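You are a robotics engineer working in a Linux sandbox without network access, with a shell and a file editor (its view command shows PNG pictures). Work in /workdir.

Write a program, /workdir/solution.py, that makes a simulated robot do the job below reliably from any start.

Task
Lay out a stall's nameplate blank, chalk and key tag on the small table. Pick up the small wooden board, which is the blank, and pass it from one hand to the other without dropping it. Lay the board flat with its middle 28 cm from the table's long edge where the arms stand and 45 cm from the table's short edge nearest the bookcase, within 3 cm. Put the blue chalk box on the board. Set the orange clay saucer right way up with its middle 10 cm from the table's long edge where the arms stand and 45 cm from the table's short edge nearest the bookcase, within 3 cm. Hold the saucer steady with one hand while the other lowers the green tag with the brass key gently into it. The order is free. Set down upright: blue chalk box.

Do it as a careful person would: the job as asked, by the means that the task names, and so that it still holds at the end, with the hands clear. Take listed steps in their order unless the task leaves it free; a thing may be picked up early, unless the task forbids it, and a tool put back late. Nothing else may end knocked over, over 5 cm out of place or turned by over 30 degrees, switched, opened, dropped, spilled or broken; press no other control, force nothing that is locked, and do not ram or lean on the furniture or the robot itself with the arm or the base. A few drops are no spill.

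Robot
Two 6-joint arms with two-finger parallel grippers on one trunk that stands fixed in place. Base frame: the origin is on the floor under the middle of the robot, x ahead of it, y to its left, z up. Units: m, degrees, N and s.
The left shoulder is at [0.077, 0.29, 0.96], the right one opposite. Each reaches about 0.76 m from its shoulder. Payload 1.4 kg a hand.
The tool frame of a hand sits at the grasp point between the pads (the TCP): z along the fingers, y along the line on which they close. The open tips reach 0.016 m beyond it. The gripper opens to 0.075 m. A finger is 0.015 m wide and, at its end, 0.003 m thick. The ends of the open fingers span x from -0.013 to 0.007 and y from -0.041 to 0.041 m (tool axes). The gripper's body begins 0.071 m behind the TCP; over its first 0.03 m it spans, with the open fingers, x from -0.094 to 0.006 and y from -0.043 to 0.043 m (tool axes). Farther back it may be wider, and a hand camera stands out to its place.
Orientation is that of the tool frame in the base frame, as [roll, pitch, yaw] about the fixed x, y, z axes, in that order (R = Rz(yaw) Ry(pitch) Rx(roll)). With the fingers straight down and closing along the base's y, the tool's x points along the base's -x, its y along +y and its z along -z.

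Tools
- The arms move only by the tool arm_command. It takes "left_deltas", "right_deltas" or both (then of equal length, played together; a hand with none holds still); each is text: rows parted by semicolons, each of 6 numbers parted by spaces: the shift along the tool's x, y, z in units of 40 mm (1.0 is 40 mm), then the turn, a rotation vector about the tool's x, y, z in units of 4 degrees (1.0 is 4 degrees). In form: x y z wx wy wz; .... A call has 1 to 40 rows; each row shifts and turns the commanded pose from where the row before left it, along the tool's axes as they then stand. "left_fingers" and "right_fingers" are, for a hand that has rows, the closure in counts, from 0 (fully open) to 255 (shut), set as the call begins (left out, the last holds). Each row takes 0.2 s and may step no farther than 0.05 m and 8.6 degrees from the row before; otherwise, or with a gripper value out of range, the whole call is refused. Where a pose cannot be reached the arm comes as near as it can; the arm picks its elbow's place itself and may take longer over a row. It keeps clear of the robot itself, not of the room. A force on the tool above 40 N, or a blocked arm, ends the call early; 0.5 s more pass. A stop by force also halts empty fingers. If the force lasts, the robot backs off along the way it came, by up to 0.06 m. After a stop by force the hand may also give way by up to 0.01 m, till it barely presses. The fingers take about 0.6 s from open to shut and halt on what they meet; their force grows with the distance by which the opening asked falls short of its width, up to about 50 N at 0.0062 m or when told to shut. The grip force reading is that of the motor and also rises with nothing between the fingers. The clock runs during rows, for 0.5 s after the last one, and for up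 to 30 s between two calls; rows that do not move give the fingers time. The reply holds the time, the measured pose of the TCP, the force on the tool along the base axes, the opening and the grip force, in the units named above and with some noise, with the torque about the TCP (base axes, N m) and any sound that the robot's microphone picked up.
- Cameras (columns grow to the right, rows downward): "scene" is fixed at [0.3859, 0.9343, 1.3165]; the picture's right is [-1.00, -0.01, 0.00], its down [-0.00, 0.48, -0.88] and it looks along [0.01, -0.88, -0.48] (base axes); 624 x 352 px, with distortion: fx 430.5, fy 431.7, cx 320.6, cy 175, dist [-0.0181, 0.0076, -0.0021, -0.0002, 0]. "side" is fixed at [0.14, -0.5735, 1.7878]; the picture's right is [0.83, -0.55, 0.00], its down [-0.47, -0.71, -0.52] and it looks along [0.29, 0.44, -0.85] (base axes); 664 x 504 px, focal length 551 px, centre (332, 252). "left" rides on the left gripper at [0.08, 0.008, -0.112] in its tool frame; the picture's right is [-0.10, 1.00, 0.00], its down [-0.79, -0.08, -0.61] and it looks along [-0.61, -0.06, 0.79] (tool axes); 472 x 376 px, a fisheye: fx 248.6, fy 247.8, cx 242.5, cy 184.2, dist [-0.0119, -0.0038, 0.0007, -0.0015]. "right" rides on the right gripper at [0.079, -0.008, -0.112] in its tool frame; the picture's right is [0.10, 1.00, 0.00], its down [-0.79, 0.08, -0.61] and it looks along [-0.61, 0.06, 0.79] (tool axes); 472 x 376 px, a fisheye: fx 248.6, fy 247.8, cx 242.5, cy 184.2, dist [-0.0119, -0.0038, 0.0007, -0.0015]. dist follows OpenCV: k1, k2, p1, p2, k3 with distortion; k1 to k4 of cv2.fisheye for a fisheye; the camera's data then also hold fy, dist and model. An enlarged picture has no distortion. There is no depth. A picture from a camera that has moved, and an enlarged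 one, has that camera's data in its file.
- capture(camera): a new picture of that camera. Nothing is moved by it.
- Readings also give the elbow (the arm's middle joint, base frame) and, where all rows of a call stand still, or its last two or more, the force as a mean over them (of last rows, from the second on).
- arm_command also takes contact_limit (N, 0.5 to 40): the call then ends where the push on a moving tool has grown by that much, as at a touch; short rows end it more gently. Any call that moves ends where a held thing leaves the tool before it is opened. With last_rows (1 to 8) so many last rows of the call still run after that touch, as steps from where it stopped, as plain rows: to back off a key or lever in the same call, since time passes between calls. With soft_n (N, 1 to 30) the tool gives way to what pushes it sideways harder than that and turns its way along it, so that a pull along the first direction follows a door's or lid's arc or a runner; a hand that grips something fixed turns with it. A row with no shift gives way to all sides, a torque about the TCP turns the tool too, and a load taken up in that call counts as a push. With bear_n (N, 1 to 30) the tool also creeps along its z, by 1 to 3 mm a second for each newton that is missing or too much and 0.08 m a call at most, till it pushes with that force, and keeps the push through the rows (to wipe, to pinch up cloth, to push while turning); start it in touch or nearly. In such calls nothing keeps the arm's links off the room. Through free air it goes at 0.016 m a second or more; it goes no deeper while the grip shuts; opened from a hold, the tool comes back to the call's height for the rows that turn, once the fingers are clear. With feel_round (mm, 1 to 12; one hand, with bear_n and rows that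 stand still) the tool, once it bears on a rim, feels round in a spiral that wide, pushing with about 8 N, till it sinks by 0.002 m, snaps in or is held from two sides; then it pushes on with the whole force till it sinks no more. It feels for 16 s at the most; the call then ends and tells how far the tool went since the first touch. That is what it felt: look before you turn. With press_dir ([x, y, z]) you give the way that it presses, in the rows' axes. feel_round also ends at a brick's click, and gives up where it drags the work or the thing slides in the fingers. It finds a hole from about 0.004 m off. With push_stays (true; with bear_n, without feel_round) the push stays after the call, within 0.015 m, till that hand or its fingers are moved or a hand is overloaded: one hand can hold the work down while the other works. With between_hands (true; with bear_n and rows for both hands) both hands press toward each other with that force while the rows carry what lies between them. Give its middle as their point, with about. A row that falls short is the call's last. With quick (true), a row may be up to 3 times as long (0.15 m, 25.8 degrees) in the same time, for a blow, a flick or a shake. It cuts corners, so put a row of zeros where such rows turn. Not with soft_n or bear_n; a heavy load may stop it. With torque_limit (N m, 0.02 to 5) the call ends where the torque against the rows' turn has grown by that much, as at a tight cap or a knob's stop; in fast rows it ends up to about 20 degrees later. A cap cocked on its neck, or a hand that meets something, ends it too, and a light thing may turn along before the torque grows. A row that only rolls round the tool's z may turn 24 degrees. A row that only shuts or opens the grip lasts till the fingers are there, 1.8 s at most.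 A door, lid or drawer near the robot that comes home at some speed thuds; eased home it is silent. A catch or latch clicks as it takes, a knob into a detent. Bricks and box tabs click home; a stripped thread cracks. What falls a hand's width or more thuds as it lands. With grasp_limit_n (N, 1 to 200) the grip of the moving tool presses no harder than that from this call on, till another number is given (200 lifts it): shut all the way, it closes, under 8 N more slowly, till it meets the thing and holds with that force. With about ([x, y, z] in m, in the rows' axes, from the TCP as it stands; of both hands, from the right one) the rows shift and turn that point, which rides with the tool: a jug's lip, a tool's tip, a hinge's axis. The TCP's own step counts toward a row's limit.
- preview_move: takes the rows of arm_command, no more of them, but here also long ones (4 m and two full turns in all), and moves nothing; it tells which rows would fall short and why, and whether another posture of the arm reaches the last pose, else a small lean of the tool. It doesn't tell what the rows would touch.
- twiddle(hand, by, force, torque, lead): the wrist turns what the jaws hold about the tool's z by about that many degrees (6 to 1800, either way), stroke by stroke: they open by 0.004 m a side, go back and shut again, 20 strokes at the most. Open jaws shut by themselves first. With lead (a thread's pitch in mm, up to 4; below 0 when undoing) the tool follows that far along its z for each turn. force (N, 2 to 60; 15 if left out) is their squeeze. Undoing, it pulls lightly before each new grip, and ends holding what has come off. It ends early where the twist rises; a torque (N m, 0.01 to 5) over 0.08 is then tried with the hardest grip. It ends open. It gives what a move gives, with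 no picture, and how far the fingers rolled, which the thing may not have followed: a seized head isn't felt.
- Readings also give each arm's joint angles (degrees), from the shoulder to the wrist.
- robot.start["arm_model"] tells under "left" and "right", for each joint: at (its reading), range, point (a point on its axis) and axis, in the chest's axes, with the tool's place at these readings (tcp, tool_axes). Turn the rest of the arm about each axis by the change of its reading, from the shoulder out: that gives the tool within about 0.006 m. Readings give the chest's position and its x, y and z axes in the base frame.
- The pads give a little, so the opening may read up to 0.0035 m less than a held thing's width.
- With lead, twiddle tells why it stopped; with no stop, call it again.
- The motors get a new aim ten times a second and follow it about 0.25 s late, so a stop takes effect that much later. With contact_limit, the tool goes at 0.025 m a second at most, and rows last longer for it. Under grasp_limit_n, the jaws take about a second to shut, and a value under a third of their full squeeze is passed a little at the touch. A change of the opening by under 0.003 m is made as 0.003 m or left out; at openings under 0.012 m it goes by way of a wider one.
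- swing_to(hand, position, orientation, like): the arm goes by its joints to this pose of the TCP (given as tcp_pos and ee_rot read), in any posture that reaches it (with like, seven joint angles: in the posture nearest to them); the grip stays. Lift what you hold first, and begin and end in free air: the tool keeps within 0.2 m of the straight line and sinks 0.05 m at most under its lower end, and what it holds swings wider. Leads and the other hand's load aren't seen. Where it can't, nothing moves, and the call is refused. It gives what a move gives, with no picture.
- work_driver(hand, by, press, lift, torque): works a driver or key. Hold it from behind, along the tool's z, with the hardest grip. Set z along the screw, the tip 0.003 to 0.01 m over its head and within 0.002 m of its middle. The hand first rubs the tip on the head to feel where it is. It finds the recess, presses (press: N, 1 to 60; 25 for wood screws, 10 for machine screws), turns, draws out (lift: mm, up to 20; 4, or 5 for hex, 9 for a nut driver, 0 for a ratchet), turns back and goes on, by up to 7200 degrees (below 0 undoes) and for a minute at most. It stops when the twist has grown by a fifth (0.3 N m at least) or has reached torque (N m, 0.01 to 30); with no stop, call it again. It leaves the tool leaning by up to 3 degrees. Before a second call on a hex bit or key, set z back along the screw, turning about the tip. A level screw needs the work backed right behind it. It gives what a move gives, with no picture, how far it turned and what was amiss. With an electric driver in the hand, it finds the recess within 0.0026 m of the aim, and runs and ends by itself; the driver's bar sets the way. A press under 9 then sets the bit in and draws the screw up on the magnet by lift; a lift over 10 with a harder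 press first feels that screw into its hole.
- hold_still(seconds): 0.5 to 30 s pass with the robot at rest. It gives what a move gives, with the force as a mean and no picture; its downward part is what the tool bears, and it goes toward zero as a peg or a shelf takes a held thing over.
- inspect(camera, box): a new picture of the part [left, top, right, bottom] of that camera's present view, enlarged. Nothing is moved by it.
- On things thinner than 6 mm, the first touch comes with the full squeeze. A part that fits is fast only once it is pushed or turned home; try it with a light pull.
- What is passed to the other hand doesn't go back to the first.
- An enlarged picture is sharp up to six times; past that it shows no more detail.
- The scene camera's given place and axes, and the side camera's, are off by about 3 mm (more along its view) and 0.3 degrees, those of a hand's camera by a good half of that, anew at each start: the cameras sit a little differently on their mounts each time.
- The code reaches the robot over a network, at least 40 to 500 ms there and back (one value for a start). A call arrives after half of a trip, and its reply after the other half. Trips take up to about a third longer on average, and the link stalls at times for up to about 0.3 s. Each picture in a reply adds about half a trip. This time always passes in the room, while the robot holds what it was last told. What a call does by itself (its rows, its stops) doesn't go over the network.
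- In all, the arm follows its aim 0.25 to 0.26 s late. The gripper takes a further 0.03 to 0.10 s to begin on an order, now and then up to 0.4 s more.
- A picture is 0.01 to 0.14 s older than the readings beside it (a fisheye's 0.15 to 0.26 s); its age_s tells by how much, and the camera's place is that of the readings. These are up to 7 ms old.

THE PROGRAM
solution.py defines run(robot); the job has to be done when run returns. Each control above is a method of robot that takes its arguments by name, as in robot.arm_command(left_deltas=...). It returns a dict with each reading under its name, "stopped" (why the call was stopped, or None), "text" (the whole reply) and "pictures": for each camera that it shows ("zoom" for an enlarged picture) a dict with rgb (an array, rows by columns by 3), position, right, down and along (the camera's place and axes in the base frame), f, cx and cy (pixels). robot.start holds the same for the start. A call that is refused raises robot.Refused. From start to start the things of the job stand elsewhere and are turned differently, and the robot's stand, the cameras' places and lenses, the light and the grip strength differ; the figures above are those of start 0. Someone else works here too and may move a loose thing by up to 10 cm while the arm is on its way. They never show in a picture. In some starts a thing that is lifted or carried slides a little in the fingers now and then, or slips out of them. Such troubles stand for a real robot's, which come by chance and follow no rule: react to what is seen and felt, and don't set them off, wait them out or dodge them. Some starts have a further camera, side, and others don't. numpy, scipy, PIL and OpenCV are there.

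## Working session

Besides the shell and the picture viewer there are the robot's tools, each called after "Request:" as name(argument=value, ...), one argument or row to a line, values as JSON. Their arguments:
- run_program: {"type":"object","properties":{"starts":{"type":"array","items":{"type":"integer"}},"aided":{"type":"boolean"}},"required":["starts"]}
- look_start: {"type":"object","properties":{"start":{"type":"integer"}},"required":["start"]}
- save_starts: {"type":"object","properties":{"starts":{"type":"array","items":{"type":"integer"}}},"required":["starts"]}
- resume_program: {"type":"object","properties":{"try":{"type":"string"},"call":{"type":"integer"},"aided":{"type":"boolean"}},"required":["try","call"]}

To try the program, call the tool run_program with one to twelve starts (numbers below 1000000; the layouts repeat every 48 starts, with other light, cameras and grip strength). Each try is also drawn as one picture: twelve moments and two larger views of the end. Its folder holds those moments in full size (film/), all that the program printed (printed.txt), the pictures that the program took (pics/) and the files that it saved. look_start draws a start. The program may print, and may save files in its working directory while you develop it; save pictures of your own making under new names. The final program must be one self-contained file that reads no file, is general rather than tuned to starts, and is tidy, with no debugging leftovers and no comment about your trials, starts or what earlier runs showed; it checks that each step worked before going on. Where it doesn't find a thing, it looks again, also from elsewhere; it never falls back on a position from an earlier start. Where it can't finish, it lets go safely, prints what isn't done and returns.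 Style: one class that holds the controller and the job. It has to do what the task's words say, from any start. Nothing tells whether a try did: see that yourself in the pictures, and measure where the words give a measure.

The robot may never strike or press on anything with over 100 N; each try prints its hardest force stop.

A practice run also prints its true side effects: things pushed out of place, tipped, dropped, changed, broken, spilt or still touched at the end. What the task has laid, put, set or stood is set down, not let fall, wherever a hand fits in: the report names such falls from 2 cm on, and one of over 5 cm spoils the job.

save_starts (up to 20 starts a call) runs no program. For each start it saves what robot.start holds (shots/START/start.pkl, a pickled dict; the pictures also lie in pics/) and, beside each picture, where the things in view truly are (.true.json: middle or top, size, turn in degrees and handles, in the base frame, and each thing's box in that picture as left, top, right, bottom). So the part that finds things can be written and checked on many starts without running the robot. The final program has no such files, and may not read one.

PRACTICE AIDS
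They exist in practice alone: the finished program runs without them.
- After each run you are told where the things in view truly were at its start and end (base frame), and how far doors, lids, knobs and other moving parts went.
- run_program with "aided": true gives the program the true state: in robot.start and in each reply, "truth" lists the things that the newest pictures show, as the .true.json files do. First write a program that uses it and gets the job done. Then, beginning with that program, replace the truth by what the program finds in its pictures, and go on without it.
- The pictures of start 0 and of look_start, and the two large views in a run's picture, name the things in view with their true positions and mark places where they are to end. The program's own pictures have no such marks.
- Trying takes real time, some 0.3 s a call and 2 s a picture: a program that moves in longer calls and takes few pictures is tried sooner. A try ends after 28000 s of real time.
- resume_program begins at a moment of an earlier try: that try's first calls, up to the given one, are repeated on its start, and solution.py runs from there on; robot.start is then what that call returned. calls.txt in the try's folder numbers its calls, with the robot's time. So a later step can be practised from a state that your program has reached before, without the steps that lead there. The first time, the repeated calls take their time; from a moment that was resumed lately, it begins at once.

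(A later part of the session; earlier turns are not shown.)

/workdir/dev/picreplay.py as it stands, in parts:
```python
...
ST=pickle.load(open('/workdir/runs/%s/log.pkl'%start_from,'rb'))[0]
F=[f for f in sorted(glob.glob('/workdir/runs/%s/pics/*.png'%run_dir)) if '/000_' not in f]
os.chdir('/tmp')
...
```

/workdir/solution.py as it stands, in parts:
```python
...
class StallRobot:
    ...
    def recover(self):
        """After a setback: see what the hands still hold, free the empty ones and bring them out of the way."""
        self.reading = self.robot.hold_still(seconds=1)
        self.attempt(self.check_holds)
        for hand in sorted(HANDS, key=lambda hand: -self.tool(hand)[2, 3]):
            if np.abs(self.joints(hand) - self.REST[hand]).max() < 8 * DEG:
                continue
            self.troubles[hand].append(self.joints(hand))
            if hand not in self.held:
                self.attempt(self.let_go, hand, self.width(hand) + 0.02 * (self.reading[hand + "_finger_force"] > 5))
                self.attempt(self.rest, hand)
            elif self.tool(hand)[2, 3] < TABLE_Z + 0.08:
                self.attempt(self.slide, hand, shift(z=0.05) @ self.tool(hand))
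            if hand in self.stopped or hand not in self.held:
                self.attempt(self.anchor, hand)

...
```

Request:
run_program(
  starts=[2256,2257,2258,2261,2262,2263,2265,2266,2267,2276,2285,2293],
  aided=false,
)

```text
start 2256: the program ran to its end; ended at 233 s after 157 calls; force stops 0; side effects: none; picture: runs/032_start2256/film.png
truly, at the start (base frame, m): small wooden board middle [0.462, -0.21, 0.84], turned -180.0 degrees; side table top top [0.57, -0.05, 0.74], turned 90.0 degrees; blue chalk box middle [0.307, -0.163, 0.758], turned 104.0 degrees; clay saucer middle [0.511, 0.23, 0.754], turned 79.0 degrees; green key fob middle [0.308, 0.136, 0.748], turned -175.0 degrees; key ring middle [0.346, 0.139, 0.743], turned to 1.9 degrees (shut -100.0, open 100.0); brass key middle [0.36, 0.154, 0.742], turned to 1.1 degrees (shut -125.0, open 45.0); mug middle [0.462, -0.228, 0.787], turned -90.0 degrees
truly, at the end (base frame, m): small wooden board middle [0.54, -0.051, 0.745], turned 90.0 degrees; side table top top [0.57, -0.05, 0.74], turned 90.0 degrees; blue chalk box middle [0.541, -0.049, 0.769], turned 106.0 degrees; clay saucer middle [0.361, -0.051, 0.754], turned 50.0 degrees; green key fob middle [0.376, -0.053, 0.753], turned 44.0 degrees; mug middle [0.462, -0.228, 0.787], turned -90.0 degrees; key ring middle [0.349, -0.079, 0.748], turned to 2.0 degrees (shut -100.0, open 100.0); brass key middle [0.333, -0.067, 0.747], turned to -125.0 degrees (shut -125.0, open 45.0)
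truly, parts that move: key ring turns from -100 (shut) to 100 (open) degrees: 1.9 at the start, -100 to 2.3 on the way, 2 at the end; brass key turns from -125 (shut) to 45 (open) degrees: 1.1 at the start, -125 to 1.4 on the way, -125 at the end

start 2257: the program ran to its end; ended at 264 s after 150 calls; force stops 0; side effects: none; picture: runs/032_start2257/film.png
truly, at the start (base frame, m): small wooden board middle [0.586, -0.21, 0.84], turned -180.0 degrees; side table top top [0.57, -0.05, 0.74], turned 90.0 degrees; blue chalk box middle [0.397, -0.332, 0.758], turned -92.0 degrees; clay saucer middle [0.69, 0.144, 0.754], turned -79.0 degrees; green key fob middle [0.468, 0.131, 0.748], turned 162.0 degrees; key ring middle [0.504, 0.119, 0.743], turned to 1.9 degrees (shut -100.0, open 100.0); brass key middle [0.523, 0.127, 0.742], turned to 1.1 degrees (shut -125.0, open 45.0)
truly, at the end (base frame, m): small wooden board middle [0.539, -0.053, 0.745], turned 105.0 degrees; side table top top [0.57, -0.05, 0.74], turned 90.0 degrees; blue chalk box middle [0.54, -0.051, 0.769], turned 135.0 degrees; clay saucer middle [0.362, -0.06, 0.754], turned -129.0 degrees; green key fob middle [0.374, -0.047, 0.753], turned 93.0 degrees; brass key middle [0.356, -0.091, 0.747], turned to -118.4 degrees (shut -125.0, open 45.0); mug middle [0.586, -0.228, 0.787], turned -90.0 degrees
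truly, parts that move: key ring turns from -100 (shut) to 100 (open) degrees: 1.9 at the start, -100 to 2.5 on the way, 2 at the end; brass key turns from -125 (shut) to 45 (open) degrees: 1.1 at the start, -118.4 to 1.3 on the way, -118.4 at the end

start 2258: the program ran to its end; ended at 313 s after 157 calls; force stops 0; side effects: none; picture: runs/032_start2258/film.png
truly, at the start (base frame, m): small wooden board middle [0.574, -0.11, 0.84], turned -180.0 degrees; side table top top [0.57, 0.05, 0.74], turned 90.0 degrees; blue chalk box middle [0.349, 0.019, 0.758], turned -142.0 degrees; clay saucer middle [0.705, 0.28, 0.754], turned 79.0 degrees; green key fob middle [0.415, 0.313, 0.748], turned -98.0 degrees; key ring middle [0.42, 0.351, 0.743], turned to 1.9 degrees (shut -100.0, open 100.0); brass key middle [0.408, 0.368, 0.742], turned to 1.1 degrees (shut -125.0, open 45.0); mug middle [0.574, -0.128, 0.787], turned -90.0 degrees
truly, at the end (base frame, m): small wooden board middle [0.539, 0.045, 0.745], turned -165.0 degrees; side table top top [0.57, 0.05, 0.74], turned 90.0 degrees; blue chalk box middle [0.54, 0.045, 0.769], turned 180.0 degrees; clay saucer middle [0.363, 0.042, 0.754], turned -27.0 degrees; green key fob middle [0.378, 0.044, 0.753], turned 46.0 degrees
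truly, parts that move: key ring turns from -100 (shut) to 100 (open) degrees: 1.9 at the start, -100 to 2.5 on the way, 2 at the end; brass key turns from -125 (shut) to 45 (open) degrees: 1.1 at the start, -125 to 1.7 on the way, -125 at the end

start 2261: the program ran to its end; ended at 377 s after 222 calls; force stops 0; side effects: none; picture: runs/032_start2261/film.png
truly, at the start (base frame, m): small wooden board middle [0.619, -0.16, 0.84], turned -180.0 degrees; side table top top [0.62, 0.0, 0.74], turned 90.0 degrees; blue chalk box middle [0.396, -0.266, 0.758], turned 166.0 degrees; clay saucer middle [0.613, 0.163, 0.754], turned 93.0 degrees; green key fob middle [0.495, 0.155, 0.748], turned -155.0 degrees; key ring middle [0.529, 0.171, 0.743], turned to 1.9 degrees (shut -100.0, open 100.0); brass key middle [0.537, 0.19, 0.742], turned to 1.1 degrees (shut -125.0, open 45.0)
truly, at the end (base frame, m): small wooden board middle [0.591, 0.004, 0.745], turned 1.0 degrees; side table top top [0.62, 0.0, 0.74], turned 90.0 degrees; blue chalk box middle [0.595, 0.005, 0.769], turned -165.0 degrees; clay saucer middle [0.413, 0.004, 0.754], turned 1.0 degrees; green key fob middle [0.421, 0.017, 0.753], turned 107.0 degrees
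truly, parts that move: key ring turns from -100 (shut) to 100 (open) degrees: 1.9 at the start, -100 to 2.8 on the way, 2 at the end; brass key turns from -125 (shut) to 45 (open) degrees: 1.1 at the start, -125 to 1.7 on the way, -125 at the end
Setback: the saucer is not where it was

start 2262: the program ran to its end; ended at 265 s after 156 calls; force stops 0; side effects: none; picture: runs/032_start2262/film.png
truly, at the start (base frame, m): small wooden board middle [0.491, -0.16, 0.84], turned -180.0 degrees; side table top top [0.62, 0.0, 0.74], turned 90.0 degrees; blue chalk box middle [0.344, -0.049, 0.758], turned 67.0 degrees; clay saucer middle [0.509, 0.229, 0.754], turned 85.0 degrees; green key fob middle [0.389, 0.17, 0.748], turned 147.0 degrees; key ring middle [0.421, 0.149, 0.743], turned to 1.9 degrees (shut -100.0, open 100.0); brass key middle [0.441, 0.152, 0.742], turned to 1.1 degrees (shut -125.0, open 45.0); mug middle [0.491, -0.178, 0.787], turned -90.0 degrees
truly, at the end (base frame, m): small wooden board middle [0.59, -0.005, 0.745], turned 90.0 degrees; side table top top [0.62, 0.0, 0.74], turned 90.0 degrees; blue chalk box middle [0.591, -0.007, 0.769], turned 120.0 degrees; clay saucer middle [0.41, 0.001, 0.754], turned 112.0 degrees; green key fob middle [0.426, 0.004, 0.753], turned 61.0 degrees; mug middle [0.491, -0.178, 0.787], turned -90.0 degrees
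truly, parts that move: key ring turns from -100 (shut) to 100 (open) degrees: 1.9 at the start, -100 to 4 on the way, 2 at the end; brass key turns from -125 (shut) to 45 (open) degrees: 1.1 at the start, -125 to 1.7 on the way, -125 at the end

start 2263: the program ran to its end; ended at 282 s after 181 calls; force stops 0; side effects: none; picture: runs/032_start2263/film.png
truly, at the start (base frame, m): small wooden board middle [0.592, -0.16, 0.84], turned -180.0 degrees; side table top top [0.52, 0.0, 0.74], turned 90.0 degrees; blue chalk box middle [0.375, -0.282, 0.758], turned 9.0 degrees; clay saucer middle [0.538, 0.159, 0.754], turned -101.0 degrees; green key fob middle [0.326, 0.176, 0.748], turned 165.0 degrees; key ring middle [0.363, 0.166, 0.743], turned to 1.9 degrees (shut -100.0, open 100.0); brass key middle [0.381, 0.175, 0.742], turned to 1.1 degrees (shut -125.0, open 45.0)
truly, at the end (base frame, m): small wooden board middle [0.489, -0.001, 0.745], turned 179.0 degrees; side table top top [0.52, 0.0, 0.74], turned 90.0 degrees; blue chalk box middle [0.491, -0.002, 0.769], turned 14.0 degrees; clay saucer middle [0.313, -0.001, 0.754], turned 164.0 degrees; green key fob middle [0.322, 0.015, 0.753], turned 104.0 degrees; brass key middle [0.313, -0.031, 0.747], turned to -119.4 degrees (shut -125.0, open 45.0)
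truly, parts that move: key ring turns from -100 (shut) to 100 (open) degrees: 1.9 at the start, -100 to 3.4 on the way, 2 at the end; brass key turns from -125 (shut) to 45 (open) degrees: 1.1 at the start, -119.4 to 1.8 on the way, -119.4 at the end
Setback: the saucer is not where it was

start 2265: the program ran to its end; ended at 290 s after 159 calls; force stops 0; side effects: none; picture: runs/032_start2265/film.png
truly, at the start (base frame, m): small wooden board middle [0.629, 0.332, 0.84], turned -135.0 degrees; side table top top [0.438, 0.368, 0.74], turned 135.0 degrees; blue chalk box middle [0.421, 0.137, 0.758], turned -54.0 degrees; clay saucer middle [0.525, 0.519, 0.754], turned 151.0 degrees; green key fob middle [0.232, 0.341, 0.748], turned 54.0 degrees; key ring middle [0.209, 0.31, 0.743], turned to 1.9 degrees (shut -100.0, open 100.0); brass key middle [0.211, 0.29, 0.742], turned to 1.1 degrees (shut -125.0, open 45.0); mug middle [0.641, 0.319, 0.787], turned -45.0 degrees
truly, at the end (base frame, m): small wooden board middle [0.416, 0.346, 0.745], turned -134.0 degrees; side table top top [0.438, 0.368, 0.74], turned 135.0 degrees; blue chalk box middle [0.415, 0.346, 0.769], turned 47.0 degrees; clay saucer middle [0.285, 0.221, 0.754], turned -45.0 degrees; green key fob middle [0.294, 0.233, 0.753], turned 91.0 degrees; key ring middle [0.295, 0.195, 0.748], turned to 2.0 degrees (shut -100.0, open 100.0); brass key middle [0.274, 0.192, 0.747], turned to -125.0 degrees (shut -125.0, open 45.0); mug middle [0.641, 0.319, 0.787], turned -45.0 degrees
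truly, parts that move: key ring turns from -100 (shut) to 100 (open) degrees: 1.9 at the start, -100 to 2 on the way, 2 at the end; brass key turns from -125 (shut) to 45 (open) degrees: 1.1 at the start, -125.1 to 1.3 on the way, -125 at the end

start 2266: the program ran to its end; ended at 246 s after 167 calls; force stops 0; side effects: none; picture: runs/032_start2266/film.png
truly, at the start (base frame, m): small wooden board middle [0.617, -0.21, 0.84], turned -180.0 degrees; side table top top [0.62, -0.05, 0.74], turned 90.0 degrees; blue chalk box middle [0.372, -0.299, 0.758], turned -65.0 degrees; clay saucer middle [0.645, 0.224, 0.754], turned -79.0 degrees; green key fob middle [0.414, 0.092, 0.748], turned 142.0 degrees; key ring middle [0.444, 0.069, 0.743], turned to 1.9 degrees (shut -100.0, open 100.0); brass key middle [0.464, 0.07, 0.742], turned to 1.1 degrees (shut -125.0, open 45.0)
truly, at the end (base frame, m): small wooden board middle [0.591, -0.051, 0.745], turned 105.0 degrees; side table top top [0.62, -0.05, 0.74], turned 90.0 degrees; blue chalk box middle [0.591, -0.049, 0.769], turned 59.0 degrees; clay saucer middle [0.403, -0.05, 0.754], turned -114.0 degrees; green key fob middle [0.414, -0.036, 0.753], turned 93.0 degrees; brass key middle [0.396, -0.078, 0.747], turned to -125.0 degrees (shut -125.0, open 45.0); key ring middle [0.416, -0.075, 0.748], turned to 2.0 degrees (shut -100.0, open 100.0)
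truly, parts that move: key ring turns from -100 (shut) to 100 (open) degrees: 1.9 at the start, -100 to 3.4 on the way, 2 at the end; brass key turns from -125 (shut) to 45 (open) degrees: 1.1 at the start, -125 to 1.3 on the way, -125 at the end
Setback: the saucer is not where it was

start 2267: the program ran to its end; ended at 244 s after 162 calls; force stops 0; side effects: none; picture: runs/032_start2267/film.png
truly, at the start (base frame, m): small wooden board middle [0.573, -0.21, 0.84], turned -180.0 degrees; side table top top [0.52, -0.05, 0.74], turned 90.0 degrees; blue chalk box middle [0.287, -0.137, 0.758], turned -14.0 degrees; clay saucer middle [0.721, 0.066, 0.754], turned 75.0 degrees; green key fob middle [0.296, 0.109, 0.748], turned 144.0 degrees; key ring middle [0.327, 0.086, 0.743], turned to 1.9 degrees (shut -100.0, open 100.0); brass key middle [0.347, 0.089, 0.742], turned to 1.1 degrees (shut -125.0, open 45.0)
truly, at the end (base frame, m): small wooden board middle [0.489, -0.058, 0.745], turned 75.0 degrees; side table top top [0.52, -0.05, 0.74], turned 90.0 degrees; blue chalk box middle [0.49, -0.058, 0.769], turned -75.0 degrees; clay saucer middle [0.311, -0.065, 0.754], turned 17.0 degrees; green key fob middle [0.32, -0.047, 0.753], turned 109.0 degrees; brass key middle [0.315, -0.093, 0.747], turned to -121.8 degrees (shut -125.0, open 45.0); key ring middle [0.333, -0.083, 0.748], turned to 2.0 degrees (shut -100.0, open 100.0); mug middle [0.573, -0.228, 0.787], turned -90.0 degrees
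truly, parts that move: key ring turns from -100 (shut) to 100 (open) degrees: 1.9 at the start, -100 to 5 on the way, 2 at the end; brass key turns from -125 (shut) to 45 (open) degrees: 1.1 at the start, -121.8 to 2.2 on the way, -121.8 at the end

start 2276: the program ran to its end; ended at 230 s after 150 calls; force stops 0; side effects: none; picture: runs/032_start2276/film.png
truly, at the start (base frame, m): small wooden board middle [0.552, -0.21, 0.84], turned -180.0 degrees; side table top top [0.57, -0.05, 0.74], turned 90.0 degrees; blue chalk box middle [0.336, -0.295, 0.758], turned 134.0 degrees; clay saucer middle [0.6, 0.141, 0.754], turned -14.0 degrees; green key fob middle [0.444, 0.197, 0.748], turned 60.0 degrees; brass key middle [0.429, 0.144, 0.742], turned to 1.1 degrees (shut -125.0, open 45.0); mug middle [0.552, -0.228, 0.787], turned -90.0 degrees
truly, at the end (base frame, m): small wooden board middle [0.541, -0.055, 0.745], turned 89.0 degrees; side table top top [0.57, -0.05, 0.74], turned 90.0 degrees; blue chalk box middle [0.539, -0.054, 0.769], turned -121.0 degrees; clay saucer middle [0.36, -0.058, 0.754], turned -73.0 degrees; green key fob middle [0.376, -0.058, 0.753], turned 59.0 degrees; mug middle [0.552, -0.228, 0.787], turned -90.0 degrees; key ring middle [0.357, -0.09, 0.748], turned to 2.0 degrees (shut -100.0, open 100.0); brass key middle [0.338, -0.082, 0.747], turned to -125.0 degrees (shut -125.0, open 45.0)
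truly, parts that move: brass key turns from -125 (shut) to 45 (open) degrees: 1.1 at the start, -125 to 1.3 on the way, -125 at the end; key ring turns from -100 (shut) to 100 (open) degrees: 1.9 at the start, -100 to 2 on the way, 2 at the end

start 2285: the program ran to its end; ended at 369 s after 214 calls; force stops 0; side effects: none; picture: runs/032_start2285/film.png
truly, at the start (base frame, m): small wooden board middle [0.615, -0.21, 0.84], turned -180.0 degrees; side table top top [0.57, -0.05, 0.74], turned 90.0 degrees; blue chalk box middle [0.349, -0.111, 0.758], turned -165.0 degrees; clay saucer middle [0.668, 0.179, 0.754], turned 172.0 degrees; green key fob middle [0.531, 0.209, 0.748], turned -29.0 degrees; brass key middle [0.478, 0.224, 0.742], turned to 1.1 degrees (shut -125.0, open 45.0); key ring middle [0.498, 0.228, 0.743], turned to 1.9 degrees (shut -100.0, open 100.0)
truly, at the end (base frame, m): small wooden board middle [0.536, -0.05, 0.745], turned 91.0 degrees; side table top top [0.57, -0.05, 0.74], turned 90.0 degrees; blue chalk box middle [0.517, -0.079, 0.769], turned -104.0 degrees; clay saucer middle [0.362, -0.048, 0.754], turned 114.0 degrees; green key fob middle [0.377, -0.046, 0.753], turned 47.0 degrees; key ring middle [0.351, -0.074, 0.748], turned to 2.0 degrees (shut -100.0, open 100.0); brass key middle [0.334, -0.062, 0.747], turned to -125.0 degrees (shut -125.0, open 45.0)
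truly, parts that move: brass key turns from -125 (shut) to 45 (open) degrees: 1.1 at the start, -125 to 1.1 on the way, -125 at the end; key ring turns from -100 (shut) to 100 (open) degrees: 1.9 at the start, -100 to 2 on the way, 2 at the end
Setback: the saucer is not where it was

start 2293: the program ran to its end; ended at 264 s after 156 calls; force stops 0; side effects: none; picture: runs/032_start2293/film.png
truly, at the start (base frame, m): small wooden board middle [0.48, -0.21, 0.84], turned -180.0 degrees; side table top top [0.52, -0.05, 0.74], turned 90.0 degrees; blue chalk box middle [0.277, -0.318, 0.758], turned 73.0 degrees; clay saucer middle [0.586, 0.19, 0.754], turned 74.0 degrees; green key fob middle [0.301, 0.182, 0.748], turned -7.0 degrees; key ring middle [0.263, 0.187, 0.743], turned to 1.9 degrees (shut -100.0, open 100.0); brass key middle [0.246, 0.175, 0.742], turned to 1.1 degrees (shut -125.0, open 45.0); mug middle [0.48, -0.228, 0.787], turned -90.0 degrees
truly, at the end (base frame, m): small wooden board middle [0.485, -0.056, 0.745], turned -179.0 degrees; side table top top [0.52, -0.05, 0.74], turned 90.0 degrees; blue chalk box middle [0.483, -0.055, 0.769], turned 1.0 degrees; clay saucer middle [0.314, -0.053, 0.754], turned 30.0 degrees; green key fob middle [0.329, -0.053, 0.753], turned 49.0 degrees; mug middle [0.48, -0.228, 0.787], turned -90.0 degrees; key ring middle [0.304, -0.082, 0.748], turned to 2.0 degrees (shut -100.0, open 100.0); brass key middle [0.287, -0.07, 0.747], turned to -125.0 degrees (shut -125.0, open 45.0)
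truly, parts that move: key ring turns from -100 (shut) to 100 (open) degrees: 1.9 at the start, -100 to 2 on the way, 2 at the end; brass key turns from -125 (shut) to 45 (open) degrees: 1.1 at the start, -125 to 1.9 on the way, -125 at the end
```

```bash
cd /workdir && python3 - <<'EOF'
import cv2,glob,numpy as np
rows=[]
for n in (2261,2263,2266,2285):
    d='runs/032_start%d/'%n; calls=[l.split() for l in open(d+'calls.txt')]
    F=[f for f in sorted(glob.glob(d+'pics/*.png')) if '/000_' not in f]
    k=next(i for i,c in enumerate(calls) if c[3]=='hold_still'); m=sum(c[3] in('capture','inspect') for c in calls[:k])
    fs=[[f for f in F[:m] if 'scene' in f][-1],F[m-1],[f for f in F[m:] if 'scene' in f][0],[f for f in F if 'scene' in f][-1]]
    row=[]
    for f,t in zip(fs,('before','at setback','after','end')):
        im=(255*(cv2.imread(f)/255.)**.7).astype(np.uint8); s=min(330/im.shape[1],190/im.shape[0]); im=cv2.resize(im,None,fx=s,fy=s,interpolation=cv2.INTER_AREA)
        c=np.zeros((190,330,3),np.uint8); c[:im.shape[0],:im.shape[1]]=im; cv2.putText(c,'%d %s'%(n,t),(4,184),0,.45,(0,255,255),1); row.append(c)
    rows.append(np.hstack(row))
cv2.imwrite('/tmp/moved.png',np.vstack(rows))
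EOF
md5sum solution.py runs/032_start2293/solution.py
```

```text
5d39f383addab76d9b339d04b523843f  solution.py
5d39f383addab76d9b339d04b523843f  runs/032_start2293/solution.py
```

View /tmp/moved.png

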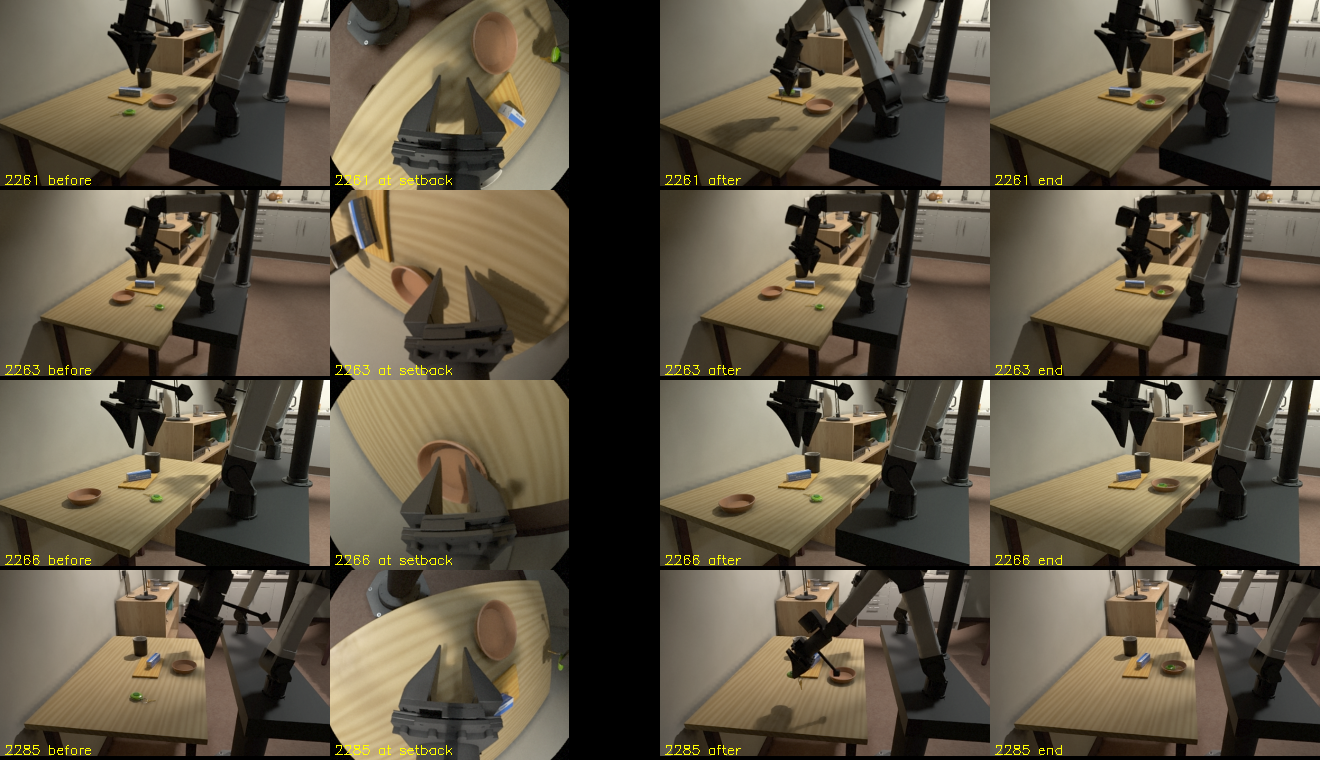

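```bash
cd /workdir && md5sum solution.py /tmp/solution_032.py && python3 -m py_compile solution.py && echo compiled && wc -l solution.py && grep -nE "^class |^def " solution.py | head -40 && echo "--- file access / debug:" && grep -nE "open\(|pickle|imwrite|imread|np\.save|np\.load|truth|DEBUG" solution.py | head
```

```text
5d39f383addab76d9b339d04b523843f  solution.py
5d39f383addab76d9b339d04b523843f  /tmp/solution_032.py
compiled
1702 solution.py
40:def turn(axis, angle):
50:def shift(x=0.0, y=0.0, z=0.0):
58:def frame(axes, origin=(0, 0, 0)):
64:def inverse(pose):
68:def apply(pose, points):
73:def nudged(pose, step):
78:def between(start, end):
84:def heading(pose):
88:def norm(vectors):
92:def grid(*values):
97:def arm_frames(hand, joints):
107:def arm_joints(hand, tool):
123:def joint_slack(joints):
128:def hand_balls(opening):
142:def link_balls():
150:def carry_balls(pose, balls):
155:def ball_gap(some, others):
162:def solid_distance(points, solid):
172:def camera_pose(picture):
178:def pixels(picture, points):
197:def sample(image, places, outside=np.nan):
201:def ramp(value, zero, one):
205:def tints(rgb):
211:def colour_maps(picture, wood):
231:def body_points(kind):
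249:def rolled(kind, angle):
254:def lit_points(view, kind, pose):
261:def outline(points, eye, count):
277:def on_facing_wall(kind, points, eye, up):
283:def hidden(points, eye, balls, solids):
300:def find_edges(view, kind, places, normals, reach):
320:def fit_outlines(sightings, spread, reaches):
363:def wood_tint(picture, area):
374:def thing_balls(kind):
385:def pinch(side, tilt):
390:def grips(kind):
419:def seated(kind, ways):
429:class StallRobot:
1701:def run(robot):
--- file access / debug:
```

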